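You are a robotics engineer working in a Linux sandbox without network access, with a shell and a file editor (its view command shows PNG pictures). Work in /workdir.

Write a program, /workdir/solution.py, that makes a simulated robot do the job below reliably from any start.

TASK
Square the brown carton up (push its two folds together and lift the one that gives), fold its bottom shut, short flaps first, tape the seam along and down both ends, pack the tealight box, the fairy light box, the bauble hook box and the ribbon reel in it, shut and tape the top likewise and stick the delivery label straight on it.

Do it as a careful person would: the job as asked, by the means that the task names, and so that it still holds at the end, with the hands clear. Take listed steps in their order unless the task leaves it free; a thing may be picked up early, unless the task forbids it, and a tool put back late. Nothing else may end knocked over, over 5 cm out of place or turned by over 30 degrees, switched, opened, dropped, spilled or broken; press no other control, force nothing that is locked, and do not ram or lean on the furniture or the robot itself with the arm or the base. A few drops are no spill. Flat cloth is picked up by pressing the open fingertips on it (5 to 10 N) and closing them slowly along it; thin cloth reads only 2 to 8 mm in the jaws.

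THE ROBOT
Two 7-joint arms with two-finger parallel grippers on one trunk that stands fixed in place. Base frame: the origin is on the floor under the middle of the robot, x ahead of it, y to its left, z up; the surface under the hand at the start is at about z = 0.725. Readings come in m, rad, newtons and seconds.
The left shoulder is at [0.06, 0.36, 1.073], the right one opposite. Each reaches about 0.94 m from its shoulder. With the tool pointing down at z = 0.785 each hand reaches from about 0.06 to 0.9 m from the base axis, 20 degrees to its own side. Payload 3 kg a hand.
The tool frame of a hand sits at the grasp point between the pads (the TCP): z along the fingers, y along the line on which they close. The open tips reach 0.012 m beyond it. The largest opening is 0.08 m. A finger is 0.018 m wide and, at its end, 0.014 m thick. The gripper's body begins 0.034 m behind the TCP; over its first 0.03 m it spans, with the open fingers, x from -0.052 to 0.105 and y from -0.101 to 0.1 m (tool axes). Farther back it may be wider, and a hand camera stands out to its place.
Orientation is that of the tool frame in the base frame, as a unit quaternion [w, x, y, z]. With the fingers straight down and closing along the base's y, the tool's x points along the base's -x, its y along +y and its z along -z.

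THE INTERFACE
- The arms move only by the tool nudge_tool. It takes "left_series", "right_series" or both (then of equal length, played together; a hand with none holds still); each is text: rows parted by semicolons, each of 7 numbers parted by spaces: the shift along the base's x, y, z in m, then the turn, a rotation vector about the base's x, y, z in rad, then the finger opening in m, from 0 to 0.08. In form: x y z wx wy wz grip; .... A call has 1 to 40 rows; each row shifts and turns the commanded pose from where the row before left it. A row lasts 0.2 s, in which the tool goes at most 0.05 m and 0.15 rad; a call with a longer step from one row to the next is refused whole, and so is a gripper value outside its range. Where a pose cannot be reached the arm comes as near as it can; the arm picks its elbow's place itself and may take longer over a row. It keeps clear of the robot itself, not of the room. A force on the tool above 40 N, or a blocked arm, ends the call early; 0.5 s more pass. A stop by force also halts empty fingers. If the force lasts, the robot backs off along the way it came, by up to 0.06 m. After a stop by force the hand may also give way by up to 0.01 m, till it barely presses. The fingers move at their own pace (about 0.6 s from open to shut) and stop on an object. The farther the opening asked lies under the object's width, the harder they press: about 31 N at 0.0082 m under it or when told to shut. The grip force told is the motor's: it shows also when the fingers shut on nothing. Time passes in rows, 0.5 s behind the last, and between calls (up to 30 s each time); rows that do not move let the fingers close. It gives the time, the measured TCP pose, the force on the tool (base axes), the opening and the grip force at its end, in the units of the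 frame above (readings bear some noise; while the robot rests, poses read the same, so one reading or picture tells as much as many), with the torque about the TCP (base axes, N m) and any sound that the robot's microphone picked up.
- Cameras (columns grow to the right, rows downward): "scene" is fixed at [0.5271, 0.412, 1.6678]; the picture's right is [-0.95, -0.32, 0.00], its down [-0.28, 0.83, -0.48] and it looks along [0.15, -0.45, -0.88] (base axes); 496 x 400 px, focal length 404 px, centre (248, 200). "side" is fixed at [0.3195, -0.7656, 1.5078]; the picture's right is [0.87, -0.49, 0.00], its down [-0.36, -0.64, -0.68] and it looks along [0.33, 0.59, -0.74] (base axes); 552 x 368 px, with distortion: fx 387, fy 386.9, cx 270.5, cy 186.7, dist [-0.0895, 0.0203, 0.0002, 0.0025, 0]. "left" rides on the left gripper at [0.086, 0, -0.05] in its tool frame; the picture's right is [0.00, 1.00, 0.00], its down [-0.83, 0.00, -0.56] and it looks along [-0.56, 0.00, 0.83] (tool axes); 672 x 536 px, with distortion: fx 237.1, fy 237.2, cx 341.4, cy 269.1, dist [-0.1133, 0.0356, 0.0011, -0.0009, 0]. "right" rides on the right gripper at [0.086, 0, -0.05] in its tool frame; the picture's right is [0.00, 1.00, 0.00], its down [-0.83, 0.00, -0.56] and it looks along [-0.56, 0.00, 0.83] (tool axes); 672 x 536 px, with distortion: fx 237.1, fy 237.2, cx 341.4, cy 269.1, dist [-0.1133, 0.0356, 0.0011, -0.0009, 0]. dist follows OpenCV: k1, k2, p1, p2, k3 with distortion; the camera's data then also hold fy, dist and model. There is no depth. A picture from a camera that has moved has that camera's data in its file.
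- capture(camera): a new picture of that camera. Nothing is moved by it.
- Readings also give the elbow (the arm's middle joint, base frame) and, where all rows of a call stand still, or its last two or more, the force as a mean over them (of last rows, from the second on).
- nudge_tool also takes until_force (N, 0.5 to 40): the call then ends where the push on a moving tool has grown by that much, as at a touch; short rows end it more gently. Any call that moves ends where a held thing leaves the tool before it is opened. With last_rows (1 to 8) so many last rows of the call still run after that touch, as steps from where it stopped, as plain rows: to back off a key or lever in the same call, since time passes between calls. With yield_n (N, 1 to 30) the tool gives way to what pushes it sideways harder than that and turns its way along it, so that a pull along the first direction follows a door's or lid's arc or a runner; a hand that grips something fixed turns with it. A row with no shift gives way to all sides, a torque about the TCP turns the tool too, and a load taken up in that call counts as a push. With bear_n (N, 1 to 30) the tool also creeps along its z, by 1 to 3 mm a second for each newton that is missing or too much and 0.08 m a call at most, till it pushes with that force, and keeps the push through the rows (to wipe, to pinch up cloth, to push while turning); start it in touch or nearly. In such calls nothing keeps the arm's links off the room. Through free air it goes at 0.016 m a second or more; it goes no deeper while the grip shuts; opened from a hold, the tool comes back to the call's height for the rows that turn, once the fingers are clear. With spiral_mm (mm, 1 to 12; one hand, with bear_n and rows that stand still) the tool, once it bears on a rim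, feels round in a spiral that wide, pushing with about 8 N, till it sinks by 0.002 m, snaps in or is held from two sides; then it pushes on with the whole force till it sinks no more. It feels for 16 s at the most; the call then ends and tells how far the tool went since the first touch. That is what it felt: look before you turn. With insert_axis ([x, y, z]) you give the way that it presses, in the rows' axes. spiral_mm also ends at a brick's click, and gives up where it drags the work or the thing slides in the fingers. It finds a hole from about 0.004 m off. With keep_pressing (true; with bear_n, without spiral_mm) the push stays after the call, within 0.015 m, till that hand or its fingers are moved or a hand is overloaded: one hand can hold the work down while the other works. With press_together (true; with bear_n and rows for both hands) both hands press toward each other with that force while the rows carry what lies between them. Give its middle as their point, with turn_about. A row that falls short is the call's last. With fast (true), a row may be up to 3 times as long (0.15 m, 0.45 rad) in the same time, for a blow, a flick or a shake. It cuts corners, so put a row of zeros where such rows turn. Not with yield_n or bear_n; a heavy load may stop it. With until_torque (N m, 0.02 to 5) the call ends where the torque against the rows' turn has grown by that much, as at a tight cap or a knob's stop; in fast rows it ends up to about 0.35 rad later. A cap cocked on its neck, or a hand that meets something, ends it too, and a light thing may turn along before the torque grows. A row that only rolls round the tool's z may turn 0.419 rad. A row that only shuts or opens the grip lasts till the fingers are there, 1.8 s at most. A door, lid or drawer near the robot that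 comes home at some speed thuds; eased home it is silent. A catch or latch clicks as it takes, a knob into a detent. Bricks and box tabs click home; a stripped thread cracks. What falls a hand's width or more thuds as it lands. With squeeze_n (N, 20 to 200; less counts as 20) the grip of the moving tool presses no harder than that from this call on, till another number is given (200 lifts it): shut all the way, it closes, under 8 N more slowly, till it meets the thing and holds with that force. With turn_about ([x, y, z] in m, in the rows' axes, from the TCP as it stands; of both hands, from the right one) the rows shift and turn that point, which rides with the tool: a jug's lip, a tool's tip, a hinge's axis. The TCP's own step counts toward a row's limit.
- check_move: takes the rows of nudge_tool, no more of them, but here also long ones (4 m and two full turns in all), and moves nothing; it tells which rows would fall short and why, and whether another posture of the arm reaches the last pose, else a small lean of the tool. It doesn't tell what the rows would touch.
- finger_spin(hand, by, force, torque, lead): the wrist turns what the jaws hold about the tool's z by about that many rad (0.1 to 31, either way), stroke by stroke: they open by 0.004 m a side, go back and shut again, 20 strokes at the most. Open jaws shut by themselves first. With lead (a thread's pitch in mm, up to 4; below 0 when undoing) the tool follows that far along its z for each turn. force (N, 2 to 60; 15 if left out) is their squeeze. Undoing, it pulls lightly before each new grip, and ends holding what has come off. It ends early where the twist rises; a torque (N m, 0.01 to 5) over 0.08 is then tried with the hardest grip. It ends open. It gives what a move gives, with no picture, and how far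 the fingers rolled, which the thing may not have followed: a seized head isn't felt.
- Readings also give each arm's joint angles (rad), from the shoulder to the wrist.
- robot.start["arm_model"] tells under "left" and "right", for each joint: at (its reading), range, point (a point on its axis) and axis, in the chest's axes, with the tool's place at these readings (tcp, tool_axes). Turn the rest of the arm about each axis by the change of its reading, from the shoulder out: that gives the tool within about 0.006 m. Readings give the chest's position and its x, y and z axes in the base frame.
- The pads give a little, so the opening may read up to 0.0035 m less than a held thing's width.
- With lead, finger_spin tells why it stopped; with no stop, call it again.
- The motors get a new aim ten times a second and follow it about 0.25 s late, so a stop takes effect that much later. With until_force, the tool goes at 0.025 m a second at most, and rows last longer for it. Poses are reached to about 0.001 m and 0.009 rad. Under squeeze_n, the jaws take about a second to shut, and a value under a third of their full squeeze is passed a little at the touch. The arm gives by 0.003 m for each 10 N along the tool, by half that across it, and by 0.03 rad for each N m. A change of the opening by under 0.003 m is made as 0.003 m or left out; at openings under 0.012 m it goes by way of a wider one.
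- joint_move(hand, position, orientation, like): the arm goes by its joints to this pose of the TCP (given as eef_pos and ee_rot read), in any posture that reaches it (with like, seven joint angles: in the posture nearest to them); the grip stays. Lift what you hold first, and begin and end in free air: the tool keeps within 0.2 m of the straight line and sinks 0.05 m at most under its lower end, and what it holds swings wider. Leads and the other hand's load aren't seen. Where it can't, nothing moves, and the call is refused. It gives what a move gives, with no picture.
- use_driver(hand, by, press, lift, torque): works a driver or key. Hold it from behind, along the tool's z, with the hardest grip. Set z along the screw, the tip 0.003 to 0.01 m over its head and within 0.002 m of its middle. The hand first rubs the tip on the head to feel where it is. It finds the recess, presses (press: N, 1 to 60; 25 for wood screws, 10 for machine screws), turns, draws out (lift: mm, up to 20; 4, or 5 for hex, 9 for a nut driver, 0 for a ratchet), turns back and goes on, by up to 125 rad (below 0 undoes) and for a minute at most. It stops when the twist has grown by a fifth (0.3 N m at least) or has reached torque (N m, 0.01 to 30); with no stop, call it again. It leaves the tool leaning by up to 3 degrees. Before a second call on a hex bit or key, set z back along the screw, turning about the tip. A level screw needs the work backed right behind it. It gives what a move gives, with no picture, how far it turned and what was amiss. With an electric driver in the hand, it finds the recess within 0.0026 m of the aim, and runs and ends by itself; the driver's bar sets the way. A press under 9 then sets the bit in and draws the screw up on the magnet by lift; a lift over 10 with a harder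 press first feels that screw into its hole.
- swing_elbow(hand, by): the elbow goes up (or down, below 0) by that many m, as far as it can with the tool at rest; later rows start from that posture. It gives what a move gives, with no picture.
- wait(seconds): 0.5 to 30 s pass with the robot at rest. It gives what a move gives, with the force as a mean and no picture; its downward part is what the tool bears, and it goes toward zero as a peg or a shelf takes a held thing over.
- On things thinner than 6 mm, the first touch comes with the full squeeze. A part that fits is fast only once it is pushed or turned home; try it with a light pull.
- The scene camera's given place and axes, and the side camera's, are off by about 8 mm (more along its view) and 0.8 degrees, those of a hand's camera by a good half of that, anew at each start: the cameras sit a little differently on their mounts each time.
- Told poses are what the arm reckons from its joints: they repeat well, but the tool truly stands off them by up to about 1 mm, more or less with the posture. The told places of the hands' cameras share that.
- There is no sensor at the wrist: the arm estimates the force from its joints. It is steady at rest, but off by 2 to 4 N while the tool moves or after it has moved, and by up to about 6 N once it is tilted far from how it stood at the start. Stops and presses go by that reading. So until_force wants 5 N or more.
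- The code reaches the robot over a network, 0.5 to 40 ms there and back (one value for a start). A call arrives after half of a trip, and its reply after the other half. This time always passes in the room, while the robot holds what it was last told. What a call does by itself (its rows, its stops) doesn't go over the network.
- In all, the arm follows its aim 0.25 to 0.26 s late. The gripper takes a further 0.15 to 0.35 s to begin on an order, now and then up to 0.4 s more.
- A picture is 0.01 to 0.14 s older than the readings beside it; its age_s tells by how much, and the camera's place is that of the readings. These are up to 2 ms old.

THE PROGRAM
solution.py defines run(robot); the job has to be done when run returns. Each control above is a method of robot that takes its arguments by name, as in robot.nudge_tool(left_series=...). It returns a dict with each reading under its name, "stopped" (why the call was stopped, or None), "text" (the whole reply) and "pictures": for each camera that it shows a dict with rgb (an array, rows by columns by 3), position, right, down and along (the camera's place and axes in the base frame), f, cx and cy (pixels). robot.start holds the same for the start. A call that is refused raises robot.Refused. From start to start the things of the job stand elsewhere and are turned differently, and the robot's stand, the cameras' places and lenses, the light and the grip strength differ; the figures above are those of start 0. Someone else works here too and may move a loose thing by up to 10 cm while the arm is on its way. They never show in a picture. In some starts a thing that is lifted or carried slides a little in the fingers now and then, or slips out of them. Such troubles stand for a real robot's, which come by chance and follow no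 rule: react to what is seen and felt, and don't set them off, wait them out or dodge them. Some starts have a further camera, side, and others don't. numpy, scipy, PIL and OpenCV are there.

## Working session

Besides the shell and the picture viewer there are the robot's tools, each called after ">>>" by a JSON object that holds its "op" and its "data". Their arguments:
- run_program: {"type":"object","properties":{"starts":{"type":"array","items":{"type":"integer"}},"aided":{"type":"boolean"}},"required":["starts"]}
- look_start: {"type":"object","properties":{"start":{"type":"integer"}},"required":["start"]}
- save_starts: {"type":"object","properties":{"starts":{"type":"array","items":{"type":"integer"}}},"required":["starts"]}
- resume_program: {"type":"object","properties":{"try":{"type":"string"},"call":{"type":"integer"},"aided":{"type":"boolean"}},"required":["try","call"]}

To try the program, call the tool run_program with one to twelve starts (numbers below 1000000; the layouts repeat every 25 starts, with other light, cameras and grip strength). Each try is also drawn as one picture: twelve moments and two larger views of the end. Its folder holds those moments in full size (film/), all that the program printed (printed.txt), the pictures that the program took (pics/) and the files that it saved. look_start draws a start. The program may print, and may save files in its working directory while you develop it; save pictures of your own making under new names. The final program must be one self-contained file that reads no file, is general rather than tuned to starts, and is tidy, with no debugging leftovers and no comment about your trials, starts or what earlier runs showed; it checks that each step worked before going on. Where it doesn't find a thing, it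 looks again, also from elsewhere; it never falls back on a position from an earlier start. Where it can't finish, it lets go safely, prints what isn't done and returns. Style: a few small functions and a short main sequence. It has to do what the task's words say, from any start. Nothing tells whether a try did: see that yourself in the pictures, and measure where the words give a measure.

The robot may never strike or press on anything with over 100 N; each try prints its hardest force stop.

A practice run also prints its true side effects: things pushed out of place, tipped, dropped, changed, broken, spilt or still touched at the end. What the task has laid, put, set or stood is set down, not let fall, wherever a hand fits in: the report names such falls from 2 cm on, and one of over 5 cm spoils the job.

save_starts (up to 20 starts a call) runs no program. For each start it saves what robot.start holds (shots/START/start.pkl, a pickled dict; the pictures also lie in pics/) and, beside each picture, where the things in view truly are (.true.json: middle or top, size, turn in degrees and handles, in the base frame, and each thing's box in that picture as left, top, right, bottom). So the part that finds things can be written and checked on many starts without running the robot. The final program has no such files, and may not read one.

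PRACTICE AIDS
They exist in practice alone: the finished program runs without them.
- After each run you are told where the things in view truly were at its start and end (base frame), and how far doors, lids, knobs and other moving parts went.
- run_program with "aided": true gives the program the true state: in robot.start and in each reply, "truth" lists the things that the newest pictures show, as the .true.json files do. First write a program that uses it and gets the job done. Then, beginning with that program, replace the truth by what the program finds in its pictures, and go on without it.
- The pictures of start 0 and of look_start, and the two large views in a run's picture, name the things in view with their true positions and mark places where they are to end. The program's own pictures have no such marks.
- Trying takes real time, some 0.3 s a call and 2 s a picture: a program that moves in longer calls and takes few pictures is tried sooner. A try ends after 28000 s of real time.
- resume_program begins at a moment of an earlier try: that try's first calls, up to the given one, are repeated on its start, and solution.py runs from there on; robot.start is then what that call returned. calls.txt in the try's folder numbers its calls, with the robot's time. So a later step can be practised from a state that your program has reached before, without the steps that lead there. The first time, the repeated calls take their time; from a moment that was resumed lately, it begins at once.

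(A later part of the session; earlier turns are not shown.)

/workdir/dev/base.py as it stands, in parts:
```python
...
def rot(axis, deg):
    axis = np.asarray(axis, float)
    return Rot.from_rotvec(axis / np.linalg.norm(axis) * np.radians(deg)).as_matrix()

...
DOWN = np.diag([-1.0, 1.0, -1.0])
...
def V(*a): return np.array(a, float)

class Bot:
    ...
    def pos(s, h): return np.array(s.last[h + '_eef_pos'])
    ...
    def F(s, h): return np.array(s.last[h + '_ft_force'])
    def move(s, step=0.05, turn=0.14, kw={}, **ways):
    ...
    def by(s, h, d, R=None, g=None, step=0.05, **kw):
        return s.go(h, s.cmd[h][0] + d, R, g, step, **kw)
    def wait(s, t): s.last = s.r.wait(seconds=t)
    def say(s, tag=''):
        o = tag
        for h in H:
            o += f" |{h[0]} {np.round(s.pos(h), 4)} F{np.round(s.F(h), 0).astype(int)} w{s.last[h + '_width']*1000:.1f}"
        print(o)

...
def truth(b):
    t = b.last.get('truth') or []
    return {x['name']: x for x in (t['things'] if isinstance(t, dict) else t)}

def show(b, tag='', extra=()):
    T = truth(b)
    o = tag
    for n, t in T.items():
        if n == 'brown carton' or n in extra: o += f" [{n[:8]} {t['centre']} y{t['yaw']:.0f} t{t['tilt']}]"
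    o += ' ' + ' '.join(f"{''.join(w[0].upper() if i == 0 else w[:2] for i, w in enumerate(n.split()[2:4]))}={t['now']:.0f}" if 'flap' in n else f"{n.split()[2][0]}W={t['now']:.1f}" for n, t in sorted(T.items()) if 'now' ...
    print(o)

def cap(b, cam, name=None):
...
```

>>> {"op": "run_program", "data": {"starts": [18], "aided": true}}

```text
start 18: the program ran to its end; ended at 22 s after 27 calls; force stops 0; side effects: order carton is still touched; order carton right is still touched; order carton back is still touched; order carton left is still touched; picture: runs/008_start18/film.png
truly, at the start (base frame, m): brown carton middle [0.701, -0.12, 0.727], turned -90.0 degrees; tealight box middle [0.569, 0.19, 0.743], turned 88.0 degrees; brown carton inside top [0.656, -0.12, 0.803], turned -90.0 degrees; fairy light box middle [0.695, 0.219, 0.745], turned -19.0 degrees; bauble hook box middle [0.781, 0.293, 0.737], turned -85.0 degrees; ribbon reel middle [0.818, 0.058, 0.74], turned 21.0 degrees; delivery label middle [0.801, -0.645, 0.8], turned -90.0 degrees; brown carton back bottom flap middle [0.612, -0.27, 0.736], turned to 0.0 degrees (shut 90.0, open 0.0); brown carton front bottom flap middle [0.612, -0.12, 0.727], turned to 0.0 degrees (shut 90.0, open 0.0); brown carton left bottom flap middle [0.616, -0.085, 0.733], turned to 0.0 degrees (shut 90.0, open 0.0); brown carton back wall middle [0.701, -0.27, 0.736], turned to 178.0 degrees (shut 90.0, open 0.0); brown carton left wall middle [0.701, -0.085, 0.733], turned to 2.0 degrees (shut 90.0, open 0.0); brown carton back top flap middle [0.79, -0.27, 0.736], turned to 0.0 degrees (shut 90.0, open 0.0); brown carton front top flap middle [0.79, -0.12, 0.727], turned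 to 0.0 degrees (shut 90.0, open 0.0); brown carton left top flap middle [0.786, -0.085, 0.733], turned to 0.0 degrees (shut 90.0, open 0.0)
truly, at the end (base frame, m): tealight box middle [0.569, 0.19, 0.743], turned 88.0 degrees; fairy light box middle [0.695, 0.219, 0.745], turned -19.0 degrees; bauble hook box middle [0.781, 0.293, 0.737], turned -85.0 degrees; ribbon reel middle [0.818, 0.058, 0.74], turned 21.0 degrees; delivery label middle [0.801, -0.645, 0.8], turned -90.0 degrees; brown carton left wall middle [0.702, -0.075, 0.733], turned to 2.0 degrees (shut 90.0, open 0.0); red tape gun middle [0.724, -0.484, 0.754], turned 4.0 degrees; brown carton back wall middle [0.702, -0.26, 0.736], turned to 178.0 degrees (shut 90.0, open 0.0); brown carton left top flap middle [0.787, -0.075, 0.733], turned to 0.0 degrees (shut 90.0, open 0.0); brown carton left bottom flap middle [0.617, -0.074, 0.733], turned to 0.0 degrees (shut 90.0, open 0.0); brown carton back top flap middle [0.79, -0.26, 0.736], turned to 0.0 degrees (shut 90.0, open 0.0); brown carton back bottom flap middle [0.613, -0.259, 0.736], turned to 0.0 degrees (shut 90.0, open 0.0); brown carton front top flap middle [0.791, -0.11, 0.727], turned to 0.0 degrees (shut 90.0, open 0.0); brown carton front bottom flap middle [0.613, -0.109, 0.727], turned to 0.0 degrees (shut 90.0, open 0.0); label feeder middle [0.827, -0.645, 0.762], turned -90.0 degrees; carton leaflet middle [1.055, -0.155, 0.858], turned -90.0 degrees
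truly, parts that move: brown carton back bottom flap turns from 90 (shut) to 0 (open) degrees: 0 at the start, 0 to 0 on the way, 0 at the end; brown carton front bottom flap turns from 90 (shut) to 0 (open) degrees: 0 at the start, 0 to 0 on the way, 0 at the end; brown carton left bottom flap turns from 90 (shut) to 0 (open) degrees: 0 at the start, 0 to 0 on the way, 0 at the end; brown carton back wall turns from 90 (shut) to 0 (open) degrees: 178 at the start, 178 to 178 on the way, 178 at the end; brown carton left wall turns from 90 (shut) to 0 (open) degrees: 2 at the start, 2 to 2 on the way, 2 at the end; brown carton back top flap turns from 90 (shut) to 0 (open) degrees: 0 at the start, 0 to 0 on the way, 0 at the end; brown carton front top flap turns from 90 (shut) to 0 (open) degrees: 0 at the start, 0 to 0 on the way, 0 at the end; brown carton left top flap turns from 90 (shut) to 0 (open) degrees: 0 at the start, 0 to 0 on the way, 0 at the end
Fto=0 Lbo=0 Lto=0 lW=2.0
9 |l [0.7019 0.0027 0.7391] F[1 7 0] w50.1 |r [ 0.7013 -0.3839  0.7386] F[ 1 -7  0] w50.1
 [brown ca [0.701, -0.115, 0.727] y-90 t0] Bbo=0 Bto=0 bW=178.0 Fbo=0 Fto=0 Lbo=0 Lto=0 lW=2.0
10 |l [0.7018 0.0034 0.7391] F[0 8 0] w50.1 |r [ 0.7012 -0.3834  0.7387] F[ 0 -8  0] w50.1
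 [brown ca [0.701, -0.115, 0.727] y-90 t0] Bbo=0 Bto=0 bW=178.0 Fbo=0 Fto=0 Lbo=0 Lto=0 lW=2.0
11 |l [0.7019 0.0036 0.7391] F[0 9 0] w50.1 |r [ 0.7011 -0.3832  0.7387] F[ 0 -9  0] w50.1
 [brown ca [0.701, -0.114, 0.727] y-90 t0] Bbo=0 Bto=0 bW=178.0 Fbo=0 Fto=0 Lbo=0 Lto=0 lW=2.0
12 |l [0.7022 0.0042 0.7391] F[ 1 10  0] w50.1 |r [ 0.7016 -0.3823  0.7387] F[  1 -11  -1] w50.1
 [brown ca [0.702, -0.114, 0.727] y-90 t0] Bbo=0 Bto=0 bW=178.0 Fbo=0 Fto=0 Lbo=0 Lto=0 lW=2.0
13 |l [0.7022 0.0043 0.7391] F[ 1 10  0] w50.1 |r [ 0.7011 -0.3822  0.7387] F[  1 -11   0] w50.1
 [brown ca [0.702, -0.113, 0.727] y-90 t0] Bbo=0 Bto=0 bW=178.0 Fbo=0 Fto=0 Lbo=0 Lto=0 lW=2.0
14 |l [0.7026 0.005  0.7391] F[ 1 12  0] w50.1 |r [ 0.7011 -0.3816  0.7387] F[  0 -12   1] w50.1
 [brown ca [0.702, -0.113, 0.727] y-90 t0] Bbo=0 Bto=0 bW=178.0 Fbo=0 Fto=0 Lbo=0 Lto=0 lW=2.0
15 |l [0.7026 0.0051 0.7392] F[ 1 12  0] w50.1 |r [ 0.7012 -0.3815  0.7387] F[  0 -12   2] w50.1
 [brown ca [0.702, -0.113, 0.727] y-90 t0] Bbo=0 Bto=0 bW=178.0 Fbo=0 Fto=0 Lbo=0 Lto=0 lW=2.0
16 |l [0.7023 0.0058 0.7393] F[ 1 14  1] w50.1 |r [ 0.7008 -0.3805  0.7387] F[  1 -14  -1] w50.1
 [brown ca [0.702, -0.112, 0.727] y-90 t0] Bbo=0 Bto=0 bW=178.0 Fbo=0 Fto=0 Lbo=0 Lto=0 lW=2.0
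17 |l [0.7024 0.0062 0.7394] F[ 1 15  1] w50.1 |r [ 0.7013 -0.3805  0.7388] F[ -1 -14   2] w50.1
 [brown ca [0.702, -0.112, 0.727] y-90 t0] Bbo=0 Bto=0 bW=178.0 Fbo=0 Fto=0 Lbo=0 Lto=0 lW=2.0
18 |l [0.7028 0.0068 0.7393] F[ 0 15  1] w50.1 |r [ 0.7011 -0.3796  0.7387] F[  0 -16   0] w50.1
 [brown ca [0.702, -0.111, 0.727] y-90 t0] Bbo=0 Bto=0 bW=178.0 Fbo=0 Fto=0 Lbo=0 Lto=0 lW=2.0
19 |l [0.7029 0.0069 0.7393] F[ 0 15  2] w50.1 |r [ 0.7012 -0.3795  0.7387] F[  0 -17   2] w50.1
 [brown ca [0.702, -0.111, 0.727] y-90 t0] Bbo=0 Bto=0 bW=178.0 Fbo=0 Fto=0 Lbo=0 Lto=0 lW=2.0
20 |l [0.7031 0.0077 0.7394] F[ 0 16  2] w50.1 |r [ 0.7008 -0.3788  0.7389] F[  0 -18   0] w50.1
 [brown ca [0.702, -0.11, 0.727] y-90 t0] Bbo=0 Bto=0 bW=178.0 Fbo=0 Fto=0 Lbo=0 Lto=0 lW=2.0
21 |l [0.7032 0.0081 0.7394] F[ 0 18  2] w50.1 |r [ 0.7015 -0.3784  0.7388] F[  1 -20   1] w50.1
 [brown ca [0.702, -0.11, 0.727] y-90 t0] Bbo=0 Bto=0 bW=178.0 Fbo=0 Fto=0 Lbo=0 Lto=0 lW=2.0
```

```bash
cd /workdir; cat > dev/e1.py <<'E'
def run(robot):
    b = Bot(robot)
    T = truth(b); c = np.array(T['brown carton']['centre']); x = c[0]; y0 = c[1] + 0.11; zt = 0.725
    RL = rot(Z, 90) @ DOWN      # camera toward -y
    RR = rot(Z, -90) @ DOWN     # camera toward +y
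    b.move(right=[([x, y0 - 0.185, 0.85], DOWN, 0.08), ([x, y0 - 0.185, zt + 0.03],)])
    b.by('right', V(0, 0, -0.02), until_force=6); b.say('press')
    b.by('right', V(-0.05, 0.06, 0), step=0.01, bear_n=6); b.say('drag'); show(b)
    b.by('right', V(0, 0, 0.1))
    cap(b, 'right'); show(b)
    T = truth(b); c = np.array(T['brown carton back wall']['centre']); x = c[0]; y0 = c[1] + 0.26
    tl = 15
    RL = rot(X, -tl) @ RL; RR = rot(X, tl) @ RR
    def L(dy, h): return (V(x, y0 + dy, zt + h) - RL @ [0.009, 0, 0.012], RL, 0.05)
    def Rr(dy, h): return (V(x, y0 - 0.37 - dy, zt + h) - RR @ [0.009, 0, 0.012], RR, 0.05)
    b.move(left=[L(0.01, 0.1), L(0.01, 0.02)], right=[Rr(0.01, 0.1), Rr(0.01, 0.02)])
    for hl, hr in ((0.005, 0.009), (0.0035, 0.0087), (0.0035, 0.007), (0.002, 0.007)):
        b.move(0.005, left=[L(0.006, hl)], right=[Rr(0.006, hr)]); b.say(f'near {hl} {hr}')
        for d in (0.004, 0.008, 0.012, 0.015):
            b.move(0.002, left=[L(-d, hl)], right=[Rr(-d, hr)]); b.say(f'{d}'); show(b)
            if b.last['stopped'] or truth(b)['brown carton back wall']['now'] < 175: break
        else:
            continue
        break
    cap(b, 'side', 's'); cap(b, 'right', 'r'); cap(b, 'left', 'l')
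E
cat dev/base.py dev/e1.py > solution.py
```

```text
(no output)
```

>>> {"op": "run_program", "data": {"starts": [18], "aided": true}}

```text
start 18: the program ran to its end; ended at 36 s after 29 calls; force stops 0; side effects: order carton right is still touched; order carton left is still touched; picture: runs/009_start18/film.png
truly, at the start (base frame, m): brown carton middle [0.701, -0.12, 0.727], turned -90.0 degrees; tealight box middle [0.569, 0.19, 0.743], turned 88.0 degrees; brown carton inside top [0.656, -0.12, 0.803], turned -90.0 degrees; fairy light box middle [0.695, 0.219, 0.745], turned -19.0 degrees; bauble hook box middle [0.781, 0.293, 0.737], turned -85.0 degrees; ribbon reel middle [0.818, 0.058, 0.74], turned 21.0 degrees; delivery label middle [0.801, -0.645, 0.8], turned -90.0 degrees; brown carton back bottom flap middle [0.612, -0.27, 0.736], turned to 0.0 degrees (shut 90.0, open 0.0); brown carton front bottom flap middle [0.612, -0.12, 0.727], turned to 0.0 degrees (shut 90.0, open 0.0); brown carton left bottom flap middle [0.616, -0.085, 0.733], turned to 0.0 degrees (shut 90.0, open 0.0); brown carton back wall middle [0.701, -0.27, 0.736], turned to 178.0 degrees (shut 90.0, open 0.0); brown carton left wall middle [0.701, -0.085, 0.733], turned to 2.0 degrees (shut 90.0, open 0.0); brown carton back top flap middle [0.79, -0.27, 0.736], turned to 0.0 degrees (shut 90.0, open 0.0); brown carton front top flap middle [0.79, -0.12, 0.727], turned to 0.0 degrees (shut 90.0, open 0.0); brown carton left top flap middle [0.786, -0.085, 0.733], turned to 0.0 degrees (shut 90.0, open 0.0)
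truly, at the end (base frame, m): tealight box middle [0.569, 0.19, 0.743], turned 88.0 degrees; fairy light box middle [0.695, 0.219, 0.745], turned -19.0 degrees; bauble hook box middle [0.781, 0.293, 0.737], turned -85.0 degrees; ribbon reel middle [0.818, 0.058, 0.74], turned 21.0 degrees; delivery label middle [0.801, -0.645, 0.8], turned -90.0 degrees; brown carton left wall middle [0.661, -0.032, 0.733], turned to 2.0 degrees (shut 90.0, open 0.0); brown carton left bottom flap middle [0.576, -0.031, 0.733], turned to 0.0 degrees (shut 90.0, open 0.0); brown carton back wall middle [0.66, -0.217, 0.736], turned to 178.0 degrees (shut 90.0, open 0.0); brown carton left top flap middle [0.746, -0.032, 0.734], turned to 0.0 degrees (shut 90.0, open 0.0); brown carton back bottom flap middle [0.571, -0.216, 0.736], turned to 0.0 degrees (shut 90.0, open 0.0); brown carton front bottom flap middle [0.572, -0.066, 0.727], turned to 0.2 degrees (shut 90.0, open 0.0); brown carton front top flap middle [0.75, -0.067, 0.727], turned to 0.1 degrees (shut 90.0, open 0.0); brown carton back top flap middle [0.749, -0.217, 0.737], turned to 0.0 degrees (shut 90.0, open 0.0); red tape gun middle [0.725, -0.483, 0.754], turned 5.0 degrees; label feeder middle [0.827, -0.645, 0.762], turned -90.0 degrees; carton leaflet middle [1.055, -0.155, 0.858], turned -90.0 degrees
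truly, parts that move: brown carton back bottom flap turns from 90 (shut) to 0 (open) degrees: 0 at the start, 0 to 0 on the way, 0 at the end; brown carton front bottom flap turns from 90 (shut) to 0 (open) degrees: 0 at the start, 0 to 0.2 on the way, 0.2 at the end; brown carton left bottom flap turns from 90 (shut) to 0 (open) degrees: 0 at the start, 0 to 0 on the way, 0 at the end; brown carton back wall turns from 90 (shut) to 0 (open) degrees: 178 at the start, 178 to 178 on the way, 178 at the end; brown carton left wall turns from 90 (shut) to 0 (open) degrees: 2 at the start, 2 to 2 on the way, 2 at the end; brown carton back top flap turns from 90 (shut) to 0 (open) degrees: 0 at the start, 0 to 0 on the way, 0 at the end; brown carton front top flap turns from 90 (shut) to 0 (open) degrees: 0 at the start, 0 to 0.1 on the way, 0.1 at the end; brown carton left top flap turns from 90 (shut) to 0 (open) degrees: 0 at the start, 0 to 0 on the way, 0 at the end
F[1 8 4] w50.1 |r [ 0.6566 -0.3382  0.7409] F[-1 -6  1] w50.1
 [brown ca [0.659, -0.067, 0.727] y-90 t0] Bbo=0 Bto=0 bW=178.0 Fbo=0 Fto=0 Lbo=0 Lto=0 lW=2.0
0.008 |l [0.6578 0.0533 0.739 ] F[-2 16  5] w49.9 |r [ 0.6566 -0.3382  0.7414] F[  1 -14   1] w50.1
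 [brown ca [0.659, -0.067, 0.727] y-90 t0] Bbo=0 Bto=0 bW=178.0 Fbo=0 Fto=0 Lbo=0 Lto=0 lW=2.0
0.012 |l [0.6582 0.0529 0.7391] F[-2 23  8] w49.9 |r [ 0.6573 -0.3382  0.7417] F[  1 -22   0] w50.1
 [brown ca [0.66, -0.067, 0.727] y-90 t0] Bbo=0 Bto=0 bW=178.0 Fbo=0 Fto=0 Lbo=0 Lto=0 lW=2.0
0.015 |l [0.6592 0.0525 0.7392] F[-1 28  8] w49.9 |r [ 0.6576 -0.3384  0.7417] F[  0 -26   2] w50.1
 [brown ca [0.66, -0.067, 0.727] y-90 t0] Bbo=0 Bto=0 bW=178.0 Fbo=0 Fto=0 Lbo=0 Lto=0 lW=2.0
near 0.0035 0.007 |l [0.656  0.0564 0.7393] F[ 2 -3  2] w50.1 |r [ 0.6569 -0.3434  0.7396] F[1 2 2] w50.1
0.004 |l [0.6574 0.054  0.739 ] F[ 1 11  4] w49.9 |r [ 0.6563 -0.3373  0.7393] F[-1 -6  2] w50.1
 [brown ca [0.659, -0.066, 0.727] y-90 t0] Bbo=0 Bto=0 bW=178.0 Fbo=0 Fto=0 Lbo=0 Lto=0 lW=2.0
0.008 |l [0.6582 0.0538 0.739 ] F[-3 17  4] w49.8 |r [ 0.6564 -0.3375  0.7394] F[ -2 -13   2] w50.1
 [brown ca [0.66, -0.066, 0.727] y-90 t0] Bbo=0 Bto=0 bW=178.0 Fbo=0 Fto=0 Lbo=0 Lto=0 lW=2.0
0.012 |l [0.6583 0.0534 0.739 ] F[-2 23  6] w49.8 |r [ 0.6564 -0.3374  0.7394] F[ -2 -21   1] w50.1
 [brown ca [0.66, -0.067, 0.727] y-90 t0] Bbo=0 Bto=0 bW=178.0 Fbo=0 Fto=0 Lbo=0 Lto=0 lW=2.0
0.015 |l [0.6583 0.0532 0.7393] F[-5 30  7] w49.8 |r [ 0.6566 -0.3374  0.7394] F[ -1 -25   1] w50.1
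 [brown ca [0.66, -0.067, 0.727] y-90 t0] Bbo=0 Bto=0 bW=178.0 Fbo=0 Fto=0 Lbo=0 Lto=0 lW=2.0
near 0.002 0.007 |l [0.6568 0.0548 0.7391] F[ 1 -7  8] w49.9 |r [ 0.656  -0.3435  0.7394] F[0 3 3] w50.1
0.004 |l [0.6576 0.0542 0.7393] F[-1 10  9] w49.9 |r [ 0.6561 -0.3372  0.7393] F[ 0 -5  2] w50.1
 [brown ca [0.66, -0.066, 0.727] y-90 t0] Bbo=0 Bto=0 bW=178.0 Fbo=0 Fto=0 Lbo=0 Lto=0 lW=2.0
0.008 |l [0.6582 0.0537 0.7391] F[ 1 16  2] w49.9 |r [ 0.6561 -0.3372  0.7394] F[ -1 -13   2] w50.1
 [brown ca [0.66, -0.066, 0.727] y-90 t0] Bbo=0 Bto=0 bW=178.0 Fbo=0 Fto=0 Lbo=0 Lto=0 lW=2.0
0.012 |l [0.6585 0.0534 0.7391] F[-4 23 11] w50.1 |r [ 0.6564 -0.3373  0.7394] F[ -2 -19   2] w50.1
 [brown ca [0.661, -0.067, 0.727] y-90 t0] Bbo=0 Bto=0 bW=178.0 Fbo=0 Fto=0 Lbo=0 Lto=0 lW=2.0
0.015 |l [0.6588 0.0531 0.739 ] F[-4 30 11] w49.9 |r [ 0.6565 -0.3374  0.7393] F[ -1 -25   1] w50.1
 [brown ca [0.661, -0.067, 0.727] y-90 t0] Bbo=0 Bto=0 bW=178.0 Fbo=0 Fto=0 Lbo=0 Lto=0 lW=2.0
```

```bash
cd /workdir; cat runs/009_start18/calls.txt | head -8; cat > dev/e1.py <<'E'
def run(robot):
    b = Bot(robot)
    cap(b, 'right')
    T = truth(b); c = np.array(T['brown carton back wall']['centre']); x = c[0]; y0 = c[1] + 0.26; zt = 0.725
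    RL = rot(Z, 90) @ DOWN      # camera toward -y
    RR = rot(Z, -90) @ DOWN     # camera toward +y
    tl = 15
    RL = rot(X, -tl) @ RL; RR = rot(X, tl) @ RR
    def L(dy, h): return (V(x, y0 + dy, zt + h) - RL @ [0.009, 0, 0.012], RL, 0.05)
    def Rr(dy, h): return (V(x, y0 - 0.37 - dy, zt + h) - RR @ [0.009, 0, 0.012], RR, 0.05)
    b.move(left=[L(0.01, 0.1), L(0.01, 0.02)], right=[Rr(0.01, 0.1), Rr(0.01, 0.02)])
    for hl, hr in ((0.005, 0.009),):
        b.move(0.005, left=[L(0.006, hl)], right=[Rr(0.006, hr)]); b.say(f'near {hl} {hr}')
        for d, up in ((0.004, 0), (0.008, 0), (0.008, 0.004), (0.008, 0.012), (0.012, 0.012), (0.015, 0.012), (0.018, 0.012), (0.020, 0.014), (0.020, 0.02), (0.02, 0.03)):
            b.move(0.002, left=[L(-d, hl)], right=[Rr(-d, hr + up)]); b.say(f'{d} {up}'); show(b)
            if b.last['stopped']: break
    cap(b, 'side', 's'); cap(b, 'right', 'r'); cap(b, 'left', 'l')
E
cat dev/base.py dev/e1.py > solution.py
```

```text
1 2.2 s nudge_tool
2 3.3 s nudge_tool
3 5.4 s nudge_tool
4 6.5 s nudge_tool
5 6.6 s capture
6 9.9 s nudge_tool
7 11.2 s nudge_tool
8 13.0 s nudge_tool
```

>>> {"op": "resume_program", "data": {"try": "009_start18", "call": 4, "aided": true}}

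```text
start 18: the program ran to its end; ended at 24 s after 16 calls; force stops 0; side effects: none; picture: runs/010_start18/film.png
truly, at the start (base frame, m): brown carton middle [0.701, -0.12, 0.727], turned -90.0 degrees; tealight box middle [0.569, 0.19, 0.743], turned 88.0 degrees; brown carton inside top [0.656, -0.12, 0.803], turned -90.0 degrees; fairy light box middle [0.695, 0.219, 0.745], turned -19.0 degrees; bauble hook box middle [0.781, 0.293, 0.737], turned -85.0 degrees; ribbon reel middle [0.818, 0.058, 0.74], turned 21.0 degrees; delivery label middle [0.801, -0.645, 0.8], turned -90.0 degrees; brown carton back bottom flap middle [0.612, -0.27, 0.736], turned to 0.0 degrees (shut 90.0, open 0.0); brown carton front bottom flap middle [0.612, -0.12, 0.727], turned to 0.0 degrees (shut 90.0, open 0.0); brown carton left bottom flap middle [0.616, -0.085, 0.733], turned to 0.0 degrees (shut 90.0, open 0.0); brown carton back wall middle [0.701, -0.27, 0.736], turned to 178.0 degrees (shut 90.0, open 0.0); brown carton left wall middle [0.701, -0.085, 0.733], turned to 2.0 degrees (shut 90.0, open 0.0); brown carton back top flap middle [0.79, -0.27, 0.736], turned to 0.0 degrees (shut 90.0, open 0.0); brown carton front top flap middle [0.79, -0.12, 0.727], turned to 0.0 degrees (shut 90.0, open 0.0); brown carton left top flap middle [0.786, -0.085, 0.733], turned to 0.0 degrees (shut 90.0, open 0.0)
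truly, at the end (base frame, m): tealight box middle [0.569, 0.19, 0.743], turned 88.0 degrees; brown carton inside top [0.613, -0.086, 0.803], turned -90.0 degrees; fairy light box middle [0.695, 0.219, 0.745], turned -19.0 degrees; bauble hook box middle [0.781, 0.293, 0.737], turned -85.0 degrees; ribbon reel middle [0.818, 0.058, 0.74], turned 21.0 degrees; delivery label middle [0.801, -0.645, 0.8], turned -90.0 degrees; brown carton right wall middle [0.658, -0.271, 0.729], turned to 2.0 degrees (shut 90.0, open 0.0); brown carton left wall middle [0.658, -0.051, 0.733], turned to 2.0 degrees (shut 90.0, open 0.0); brown carton back wall middle [0.658, -0.236, 0.736], turned to 178.0 degrees (shut 90.0, open 0.0); brown carton left bottom flap middle [0.573, -0.051, 0.733], turned to 0.0 degrees (shut 90.0, open 0.0); brown carton left top flap middle [0.743, -0.051, 0.733], turned to 0.0 degrees (shut 90.0, open 0.0); brown carton back bottom flap middle [0.569, -0.236, 0.736], turned to 0.0 degrees (shut 90.0, open 0.0); brown carton back top flap middle [0.747, -0.236, 0.736], turned to 0.0 degrees (shut 90.0, open 0.0); brown carton front bottom flap middle [0.569, -0.086, 0.727], turned to 0.1 degrees (shut 90.0, open 0.0); red tape gun middle [0.725, -0.483, 0.754], turned 5.0 degrees; label feeder middle [0.827, -0.645, 0.762], turned -90.0 degrees
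truly, parts that move: brown carton back bottom flap turns from 90 (shut) to 0 (open) degrees: 0 at the start, 0 to 0 on the way, 0 at the end; brown carton front bottom flap turns from 90 (shut) to 0 (open) degrees: 0 at the start, 0 to 0.1 on the way, 0.1 at the end; brown carton left bottom flap turns from 90 (shut) to 0 (open) degrees: 0 at the start, 0 to 0 on the way, 0 at the end; brown carton back wall turns from 90 (shut) to 0 (open) degrees: 178 at the start, 178 to 178 on the way, 178 at the end; brown carton left wall turns from 90 (shut) to 0 (open) degrees: 2 at the start, 2 to 2 on the way, 2 at the end; brown carton back top flap turns from 90 (shut) to 0 (open) degrees: 0 at the start, 0 to 0 on the way, 0 at the end; brown carton front top flap turns from 90 (shut) to 0 (open) degrees: 0 at the start, 0 to 0.1 on the way, 0.1 at the end; brown carton left top flap turns from 90 (shut) to 0 (open) degrees: 0 at the start, 0 to 0 on the way, 0 at the end
near 0.005 0.009 |l [0.6571 0.0605 0.7398] F[1 0 0] w50.1 |r [ 0.6572 -0.3437  0.7445] F[0 1 0] w50.1
0.004 0 |l [0.6574 0.0546 0.7394] F[-2  8  0] w49.9 |r [ 0.6581 -0.3371  0.7448] F[ 0 -8  0] w50.1
 [brown ca [0.658, -0.066, 0.727] y-90 t0] Bbo=0 Bto=0 bW=178.0 Fbo=0 Fto=0 Lbo=0 Lto=0 lW=2.0
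0.008 0 |l [0.658  0.054  0.7392] F[-2 15  2] w49.9 |r [ 0.6583 -0.3373  0.7451] F[  1 -15   0] w50.1
 [brown ca [0.659, -0.066, 0.727] y-90 t0] Bbo=0 Bto=0 bW=178.0 Fbo=0 Fto=0 Lbo=0 Lto=0 lW=2.0
0.008 0.004 |l [0.6572 0.0483 0.7399] F[0 7 4] w50.1 |r [ 0.6582 -0.3301  0.7497] F[ 0 -3  2] w50.1
 [brown ca [0.659, -0.072, 0.728] y-90 t0] Bbo=0 Bto=0 bW=178.0 Fbo=0 Fto=0 Lbo=0 Lto=0 lW=2.0
0.008 0.012 |l [0.6567 0.0457 0.7392] F[1 2 0] w50.1 |r [ 0.6579 -0.3294  0.7564] F[0 0 0] w50.1
 [brown ca [0.658, -0.075, 0.727] y-90 t0] Bbo=0 Bto=0 bW=178.0 Fbo=0 Fto=0 Lbo=0 Lto=0 lW=2.0
0.012 0.012 |l [0.6571 0.0423 0.7395] F[-1  1  0] w50.1 |r [ 0.6571 -0.3257  0.7561] F[ 1 -1  0] w50.1
 [brown ca [0.658, -0.078, 0.727] y-90 t0] Bbo=0 Bto=0 bW=178.0 Fbo=0 Fto=0 Lbo=0 Lto=0 lW=2.0
0.015 0.012 |l [0.6568 0.0392 0.7393] F[ 2  1 -2] w50.1 |r [ 0.6572 -0.3219  0.7563] F[0 0 1] w50.1
 [brown ca [0.658, -0.081, 0.727] y-90 t0] Bbo=0 Bto=0 bW=178.0 Fbo=0 Fto=0 Lbo=0 Lto=0 lW=2.0
0.018 0.012 |l [0.6569 0.0367 0.7394] F[-1  2  0] w50.1 |r [ 0.6578 -0.3193  0.7565] F[0 0 0] w50.1
 [brown ca [0.658, -0.084, 0.727] y-90 t0] Bbo=0 Bto=0 bW=178.0 Fbo=0 Fto=0 Lbo=0 Lto=0 lW=2.0
0.02 0.014 |l [0.6567 0.0343 0.7392] F[1 0 0] w50.1 |r [ 0.6581 -0.3178  0.7575] F[ 0 -1  0] w50.1
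 [brown ca [0.658, -0.086, 0.727] y-90 t0] Bbo=0 Bto=0 bW=178.0 Fbo=0 Fto=0 Lbo=0 Lto=0 lW=2.0
0.02 0.02 |l [0.6568 0.0344 0.7392] F[1 0 0] w50.1 |r [ 0.6578 -0.3179  0.7642] F[ 0  0 -1] w50.1
 [brown ca [0.658, -0.086, 0.727] y-90 t0] Bbo=0 Bto=0 bW=178.0 Fbo=0 Fto=0 Lbo=0 Lto=0 lW=2.0
0.02 0.03 |l [0.6567 0.0344 0.7392] F[1 0 0] w50.1 |r [ 0.6578 -0.3175  0.7742] F[ 0  0 -1] w50.1
 [brown ca [0.658, -0.086, 0.727] y-90 t0] Bbo=0 Bto=0 bW=178.0 Fbo=0 Fto=0 Lbo=0 Lto=0 lW=2.0
```

```bash
cd /workdir; cat > dev/e1.py <<'E'
def run(robot):
    b = Bot(robot)
    cap(b, 'right')
    zt = 0.725
    def W(): 
        T = truth(b); t = T.get('brown carton back wall'); return 180 - t['now'], t['centre']
    for tl, tr, hl, hr in ((15, 15, 0.005, 0.0065), (15, 15, 0.005, 0.005), (10, 0, 0.0035, 0.001), (10, -5, 0.0035, 0.001), (30, 30, 0.009, 0.009)):
        c = W()[1]; x = c[0]; y0 = c[1] + 0.26
        RL = rot(X, -tl) @ rot(Z, 90) @ DOWN; RR = rot(X, tr) @ rot(Z, -90) @ DOWN
        def L(dy, h): return (V(x, y0 + dy, zt + h) - RL @ [0.009, 0, 0.012], RL, 0.05)
        def Rr(dy, h): return (V(x, y0 - 0.37 - dy, zt + h) - RR @ [0.009, 0, 0.012], RR, 0.05)
        b.move(left=[L(0.01, 0.06), L(0.01, 0.02)], right=[Rr(0.01, 0.06), Rr(0.01, 0.02)])
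        b.move(0.005, left=[L(0.006, hl)], right=[Rr(0.006, hr)]); b.say(f'near {tl} {tr} {hl} {hr}')
        for d, up in ((0.006, 0), (0.006, 0.012), (0.011, 0.012), (0.015, 0.012), (0.018, 0.012), (0.020, 0.014)):
            b.move(0.002, left=[L(-d, hl)], right=[Rr(-d, hr + up)]); print(d, up, b.F('left').round(), b.F('right').round(), b.pos('right')[2], W())
            if b.last['stopped'] or abs(b.F('right')[1]) < 3: break
        if W()[0] > 4: break
        b.move(0.005, left=[L(0.015, hl + 0.002)], right=[Rr(0.015, hr + 0.002)])
    cap(b, 'side', 's'); cap(b, 'right', 'r'); cap(b, 'left', 'l')
E
cat dev/base.py dev/e1.py > solution.py
```

```text
(no output)
```

>>> {"op": "resume_program", "data": {"try": "009_start18", "call": 4, "aided": true}}

```text
start 18: the program ran to its end; ended at 19 s after 12 calls; force stops 0; side effects: order carton right is still touched; order carton back is still touched; order carton left is still touched; picture: runs/011_start18/film.png
truly, at the start (base frame, m): brown carton middle [0.701, -0.12, 0.727], turned -90.0 degrees; tealight box middle [0.569, 0.19, 0.743], turned 88.0 degrees; brown carton inside top [0.656, -0.12, 0.803], turned -90.0 degrees; fairy light box middle [0.695, 0.219, 0.745], turned -19.0 degrees; bauble hook box middle [0.781, 0.293, 0.737], turned -85.0 degrees; ribbon reel middle [0.818, 0.058, 0.74], turned 21.0 degrees; delivery label middle [0.801, -0.645, 0.8], turned -90.0 degrees; brown carton back bottom flap middle [0.612, -0.27, 0.736], turned to 0.0 degrees (shut 90.0, open 0.0); brown carton front bottom flap middle [0.612, -0.12, 0.727], turned to 0.0 degrees (shut 90.0, open 0.0); brown carton left bottom flap middle [0.616, -0.085, 0.733], turned to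 0.0 degrees (shut 90.0, open 0.0); brown carton back wall middle [0.701, -0.27, 0.736], turned to 178.0 degrees (shut 90.0, open 0.0); brown carton left wall middle [0.701, -0.085, 0.733], turned to 2.0 degrees (shut 90.0, open 0.0); brown carton back top flap middle [0.79, -0.27, 0.736], turned to 0.0 degrees (shut 90.0, open 0.0); brown carton front top flap middle [0.79, -0.12, 0.727], turned to 0.0 degrees (shut 90.0, open 0.0); brown carton left top flap middle [0.786, -0.085, 0.733], turned to 0.0 degrees (shut 90.0, open 0.0)
truly, at the end (base frame, m): tealight box middle [0.569, 0.19, 0.743], turned 88.0 degrees; fairy light box middle [0.695, 0.219, 0.745], turned -19.0 degrees; bauble hook box middle [0.781, 0.293, 0.737], turned -85.0 degrees; ribbon reel middle [0.818, 0.058, 0.74], turned 21.0 degrees; delivery label middle [0.801, -0.645, 0.8], turned -90.0 degrees; brown carton left wall middle [0.66, -0.032, 0.74], turned to 7.5 degrees (shut 90.0, open 0.0); brown carton left bottom flap middle [0.576, -0.031, 0.74], turned to 0.0 degrees (shut 90.0, open 0.0); brown carton left top flap middle [0.745, -0.032, 0.74], turned to 0.0 degrees (shut 90.0, open 0.0); brown carton back wall middle [0.66, -0.216, 0.75], turned to 172.6 degrees (shut 90.0, open 0.0); brown carton right bottom flap middle [0.575, -0.252, 0.736], turned to -0.0 degrees (shut 90.0, open 0.0); brown carton front bottom flap middle [0.571, -0.067, 0.727], turned to 0.1 degrees (shut 90.0, open 0.0); brown carton back bottom flap middle [0.571, -0.216, 0.75], turned to 0.0 degrees (shut 90.0, open 0.0); brown carton back top flap middle [0.749, -0.217, 0.75], turned to 0.0 degrees (shut 90.0, open 0.0); red tape gun middle [0.725, -0.483, 0.754], turned 5.0 degrees; label feeder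 middle [0.827, -0.645, 0.762], turned -90.0 degrees; carton leaflet middle [1.055, -0.155, 0.858], turned -90.0 degrees
truly, parts that move: brown carton back bottom flap turns from 90 (shut) to 0 (open) degrees: 0 at the start, 0 to 0 on the way, 0 at the end; brown carton front bottom flap turns from 90 (shut) to 0 (open) degrees: 0 at the start, 0 to 0.1 on the way, 0.1 at the end; brown carton left bottom flap turns from 90 (shut) to 0 (open) degrees: 0 at the start, 0 to 0 on the way, 0 at the end; brown carton back wall turns from 90 (shut) to 0 (open) degrees: 178 at the start, 172.6 to 178 on the way, 172.6 at the end; brown carton left wall turns from 90 (shut) to 0 (open) degrees: 2 at the start, 2 to 7.5 on the way, 7.5 at the end; brown carton back top flap turns from 90 (shut) to 0 (open) degrees: 0 at the start, 0 to 0 on the way, 0 at the end; brown carton front top flap turns from 90 (shut) to 0 (open) degrees: 0 at the start, 0 to 0.1 on the way, 0.1 at the end; brown carton left top flap turns from 90 (shut) to 0 (open) degrees: 0 at the start, 0 to 0 on the way, 0 at the end
near 15 15 0.005 0.0065 |l [0.6569 0.0604 0.7391] F[0 2 0] w50.1 |r [ 0.6575 -0.3435  0.7418] F[1 0 0] w50.1
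0.006 0 [-1. 10.  0.] [ -0. -12.   1.] 0.7419 (2.0, [0.658, -0.216, 0.736])
0.006 0.012 [-1. 10.  0.] [  1. -10.  -0.] 0.7536 (2.5999999999999943, [0.659, -0.216, 0.743])
0.011 0.012 [-2. 19.  1.] [  0. -19.   1.] 0.7542 (6.099999999999994, [0.659, -0.216, 0.747])
0.015 0.012 [-1. 25.  2.] [ -0. -25.   2.] 0.7546 (6.199999999999989, [0.659, -0.216, 0.747])
0.018 0.012 [-1. 31.  2.] [ -0. -32.   2.] 0.755 (6.300000000000011, [0.659, -0.216, 0.747])
0.02 0.014 [-2. 34.  4.] [ -0. -34.   2.] 0.7578 (7.400000000000006, [0.66, -0.216, 0.75])
```

```bash
cd /workdir; cat runs/011_start18/calls.txt | tail -12; cat > dev/e1.py <<'E'
def run(robot):
    b = Bot(robot)
    cap(b, 'right')
    zt = 0.725
    def W(): 
        T = truth(b); t = T.get('brown carton back wall'); return round(180 - t['now'], 1), t['centre']
    c = W()[1]; x = c[0]; y0 = c[1] + 0.26
    def L(th, sq=0.002):
        tilt = max(15, th - 20); a = np.radians(tilt)
        R = rot(X, -tilt) @ rot(Z, 90) @ DOWN
        h = max(0.018 * np.sin(a) + 0.001, 0.061 * np.sin(a) - 0.057 * np.cos(a) + 0.004)
        t = np.radians(max(th, 1))
        dy = 0.0035 * np.sin(t) - (h - 0.0035) / np.tan(t) if th > 60 else 0.0
        return (V(x, y0 + dy - sq, zt + h) - R @ [0.009, 0, 0.012], R, 0.05)
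    def Rr(th, sq=0.0):
        tilt = 15 + max(0, th - 90); R = rot(X, tilt) @ rot(Z, -90) @ DOWN
        t = np.radians(th)
        fold = V(x, y0 - 0.22 - 0.15 * np.cos(t) - 0.0035 * np.sin(t) + sq, zt + 0.0035 + 0.15 * np.sin(t) - 0.0035 * np.cos(t))
        drop = np.interp(th, [8, 25, 70, 85], [-0.001, 0.012, 0.012, 0.012])
        if th > 75:
            d = V(0, -np.cos(t), np.sin(t)); return (fold - d * 0.012 - R @ [0.009, 0, 0.012], R, 0.05)
        return (fold - R @ [0.009, 0, 0.012 - drop], R, 0.05)
    b.move(0.005, left=[L(8, 0.005)], right=[Rr(8, 0.005)]); print(b.F('left').round(), b.F('right').round(), W())
    for ths in ([11, 15], [20, 25, 30, 35, 40, 45], [50, 55, 60, 65, 70], [75, 80, 85, 90]):
        b.move(0.008, left=[L(t) for t in ths], right=[Rr(t, 0.002) for t in ths])
        cap(b, 'side', f's{ths[-1]}'); b.say(f'th {ths[-1]}'); show(b)
    b.move(0.005, right=[Rr(t) for t in (85, 80)]); show(b, '80')
    b.move(0.005, right=[Rr(t) for t in (75, 70)]); show(b, '70')
    b.move(0.005, right=[Rr(t) for t in (65, 60)]); show(b, '60')
    b.move(0.005, right=[Rr(t) for t in (55, 50)]); show(b, '50')
    b.wait(10); show(b, 'wait')
    cap(b, 'side', 's')
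E
cat dev/base.py dev/e1.py > solution.py
```

```text
5 6.6 s capture
6 9.9 s nudge_tool
7 11.2 s nudge_tool
8 13.2 s nudge_tool
9 15.1 s nudge_tool
10 16.2 s nudge_tool
11 17.4 s nudge_tool
12 18.3 s nudge_tool
13 19.2 s nudge_tool
14 19.2 s capture
15 19.3 s capture
16 19.3 s capture
```

>>> {"op": "resume_program", "data": {"try": "011_start18", "call": 10, "aided": true}}

```text
start 18: the program ran to its end; ended at 44 s after 16 calls; force stops 0; side effects: order carton is still touched; order carton right is still touched; order carton left is still touched; picture: runs/012_start18/film.png
truly, at the start (base frame, m): brown carton middle [0.701, -0.12, 0.727], turned -90.0 degrees; tealight box middle [0.569, 0.19, 0.743], turned 88.0 degrees; brown carton inside top [0.656, -0.12, 0.803], turned -90.0 degrees; fairy light box middle [0.695, 0.219, 0.745], turned -19.0 degrees; bauble hook box middle [0.781, 0.293, 0.737], turned -85.0 degrees; ribbon reel middle [0.818, 0.058, 0.74], turned 21.0 degrees; delivery label middle [0.801, -0.645, 0.8], turned -90.0 degrees; brown carton back bottom flap middle [0.612, -0.27, 0.736], turned to 0.0 degrees (shut 90.0, open 0.0); brown carton front bottom flap middle [0.612, -0.12, 0.727], turned to 0.0 degrees (shut 90.0, open 0.0); brown carton left bottom flap middle [0.616, -0.085, 0.733], turned to 0.0 degrees (shut 90.0, open 0.0); brown carton back wall middle [0.701, -0.27, 0.736], turned to 178.0 degrees (shut 90.0, open 0.0); brown carton left wall middle [0.701, -0.085, 0.733], turned to 2.0 degrees (shut 90.0, open 0.0); brown carton back top flap middle [0.79, -0.27, 0.736], turned to 0.0 degrees (shut 90.0, open 0.0); brown carton front top flap middle [0.79, -0.12, 0.727], turned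 to 0.0 degrees (shut 90.0, open 0.0); brown carton left top flap middle [0.786, -0.085, 0.733], turned to 0.0 degrees (shut 90.0, open 0.0)
truly, at the end (base frame, m): brown carton middle [0.661, -0.063, 0.746], turned -90.0 degrees; tealight box middle [0.569, 0.19, 0.743], turned 88.0 degrees; brown carton inside top [0.616, -0.076, 0.821], turned -90.0 degrees; fairy light box middle [0.695, 0.219, 0.745], turned -19.0 degrees; bauble hook box middle [0.781, 0.293, 0.737], turned -85.0 degrees; ribbon reel middle [0.818, 0.058, 0.74], turned 21.0 degrees; delivery label middle [0.801, -0.645, 0.8], turned -90.0 degrees; brown carton left wall middle [0.661, -0.003, 0.824], turned to 58.1 degrees (shut 90.0, open 0.0); brown carton left bottom flap middle [0.576, -0.003, 0.824], turned to 0.0 degrees (shut 90.0, open 0.0); brown carton back wall middle [0.661, -0.163, 0.861], turned to 121.9 degrees (shut 90.0, open 0.0); brown carton left top flap middle [0.746, -0.003, 0.824], turned to 0.0 degrees (shut 90.0, open 0.0); brown carton right bottom flap middle [0.576, -0.223, 0.783], turned to -0.0 degrees (shut 90.0, open 0.0); brown carton back top flap middle [0.75, -0.164, 0.861], turned to 0.0 degrees (shut 90.0, open 0.0); brown carton back bottom flap middle [0.572, -0.163, 0.861], turned to 0.0 degrees (shut 90.0, open 0.0); brown carton front bottom flap middle [0.572, -0.063, 0.746], turned to 0.1 degrees (shut 90.0, open 0.0); brown carton front top flap middle [0.75, -0.063, 0.746], turned to 0.1 degrees (shut 90.0, open 0.0)
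truly, parts that move: brown carton back bottom flap turns from 90 (shut) to 0 (open) degrees: 0 at the start, 0 to 0 on the way, 0 at the end; brown carton front bottom flap turns from 90 (shut) to 0 (open) degrees: 0 at the start, 0 to 0.1 on the way, 0.1 at the end; brown carton left bottom flap turns from 90 (shut) to 0 (open) degrees: 0 at the start, 0 to 0 on the way, 0 at the end; brown carton back wall turns from 90 (shut) to 0 (open) degrees: 178 at the start, 75.5 to 178 on the way, 121.9 at the end; brown carton left wall turns from 90 (shut) to 0 (open) degrees: 2 at the start, 2 to 104.5 on the way, 58.1 at the end; brown carton back top flap turns from 90 (shut) to 0 (open) degrees: 0 at the start, 0 to 0 on the way, 0 at the end; brown carton front top flap turns from 90 (shut) to 0 (open) degrees: 0 at the start, 0 to 0.1 on the way, 0.1 at the end; brown carton left top flap turns from 90 (shut) to 0 (open) degrees: 0 at the start, 0 to 0 on the way, 0 at the end
[-4. 25.  3.] [ -0. -26.   2.] (7.3, [0.661, -0.215, 0.75])
th 15 |l [0.6598 0.0544 0.7392] F[-1 20  1] w49.9 |r [ 0.6596 -0.3331  0.7707] F[  0 -23   2] w50.1
 [brown ca [0.66, -0.066, 0.727] y-90 t0] Bbo=0 Bto=0 bW=167.3 Fbo=0 Fto=0 Lbo=0 Lto=0 lW=12.7 Rbo=-0
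th 45 |l [0.6601 0.0589 0.7401] F[ 0 23 -1] w50.1 |r [ 0.661  -0.2948  0.8398] F[ -3 -25  20] w50.1
 [brown ca [0.661, -0.064, 0.729] y-90 t1] Bbo=0 Bto=0 bW=136.1 Fbo=0 Fto=0 Lbo=0 Lto=0 lW=43.9 Rbo=-0
th 70 |l [0.661  0.0576 0.7407] F[ 3 20  0] w50.1 |r [ 0.6626 -0.2319  0.8808] F[  0 -11  28] w50.1
 [brown ca [0.661, -0.066, 0.733] y-90 t3] Bbo=0 Bto=0 bW=104.1 Lbo=0 Lto=0 lW=75.9 Rbo=-0 Rto=-0 rW=75.9
th 90 |l [0.6587 0.0527 0.7629] F[ 5  4 -2] w50.3 |r [ 0.6618 -0.1795  0.8879] F[ 4 -1 21] w50.1
 [brown ca [0.66, -0.07, 0.746] y-89 t10] Bbo=0 Bto=0 bW=75.5 Lbo=0 Lto=0 lW=104.5 Rbo=-0 Rto=-0 rW=104.5
80 [brown ca [0.66, -0.07, 0.746] y-90 t10] Bbo=0 Bto=0 bW=86.2 Lbo=0 Lto=0 lW=93.8 Rbo=-0 Rto=-0 rW=93.8
70 [brown ca [0.66, -0.069, 0.746] y-90 t10] Bbo=0 Bto=0 bW=96.6 Lbo=0 Lto=0 lW=83.4 Rbo=-0 Rto=-0 rW=83.4
60 [brown ca [0.66, -0.069, 0.746] y-90 t10] Bbo=0 Bto=0 bW=108.6 Lbo=0 Lto=0 lW=71.4 Rbo=-0 Rto=-0 rW=71.4
50 [brown ca [0.661, -0.067, 0.746] y-90 t10] Bbo=0 Bto=0 bW=120.6 Lbo=0 Lto=0 lW=59.4 Rbo=-0 Rto=-0 rW=59.4
wait [brown ca [0.661, -0.063, 0.746] y-90 t10] Bbo=0 Bto=0 bW=121.9 Lbo=0 Lto=0 lW=58.1 Rbo=-0 Rto=-0 rW=58.1
```

```bash
cd /workdir; cat > dev/e1.py <<'E'
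def run(robot):
    b = Bot(robot)
    cap(b, 'right')
    zt = 0.725
    def W(): 
        T = truth(b); t = T.get('brown carton back wall'); return round(180 - t['now'], 1), t['centre']
    c = W()[1]; x = c[0]; y0 = c[1] + 0.26
    def L(th, sq=0.002):
        tilt = min(88, max(15, th - 20)); a = np.radians(tilt)
        R = rot(X, -tilt) @ rot(Z, 90) @ DOWN
        h = max(0.018 * np.sin(a) + 0.0005, 0.061 * np.sin(a) - 0.057 * np.cos(a) + 0.004)
        t = np.radians(max(th, 1))
        dy = 0.0035 / np.sin(t) - (h - 0.0035) / np.tan(t) if th > 60 else 0.0
        return (V(x, y0 + dy - sq, zt + h) - R @ [0.009, 0, 0.012], R, 0.05)
    def Rr(th, sq=0.0):
        tilt = 15 + max(0, th - 90); R = rot(X, tilt) @ rot(Z, -90) @ DOWN
        t = np.radians(th)
        fold = V(x, y0 - 0.22 - 0.15 * np.cos(t) - 0.0035 * np.sin(t) + sq, zt + 0.0035 + 0.15 * np.sin(t) - 0.0035 * np.cos(t))
        drop = np.interp(th, [8, 25, 70, 85], [-0.0008, 0.012, 0.012, 0.012])
        if th > 75:
            d = V(0, -np.cos(t), np.sin(t)); return (fold - d * 0.012 - R @ [0.009, 0, 0.012], R, 0.05)
        return (fold - R @ [0.009, 0, 0.012 - drop], R, 0.05)
    up = lambda w, d: (w[0] + d, w[1], w[2])
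    b.move(left=[up(L(2, -0.01), 0.06 * Z), L(2, -0.01)], right=[up(Rr(2, -0.01), 0.06 * Z), Rr(2, -0.01)])
    for th, sq in ((2, 0.006), (6, 0.006), (6, 0.012), (8, 0.004)):
        b.move(0.003, left=[L(th, sq)], right=[Rr(th, sq)]); print(b.F('left').round(), b.F('right').round(), W())
    for ths in ([11, 15], [20, 25, 30, 35, 40, 45], [50, 55, 60, 65, 70], [75, 80, 85, 90]):
        b.move(0.008, left=[L(t, 0.001) for t in ths], right=[Rr(t, 0.001) for t in ths])
        cap(b, 'side', f's{ths[-1]}'); b.say(f'th {ths[-1]}'); show(b)
    for top in (90, 105, 120):
        ths = list(range(80, top + 1, 5))
        b.move(0.008, left=[L(t, 0) for t in ths], right=[Rr(t, 0.001) for t in ths]); b.say(f'top {top}'); show(b)
        for t in range(top - 10, 35, -10):
            b.move(0.008, right=[Rr(t + 5, -0.002), Rr(t, -0.002)]); w = W(); print(t, w)
            if w[0] > t + 8: break
        b.wait(5); print('wait', W())
        b.move(0.008, right=[Rr(u, 0) for u in range(t, 81, 5)] or [(None,)])
    cap(b, 'side', 's')
E
cat dev/base.py dev/e1.py > solution.py
```

```text
(no output)
```

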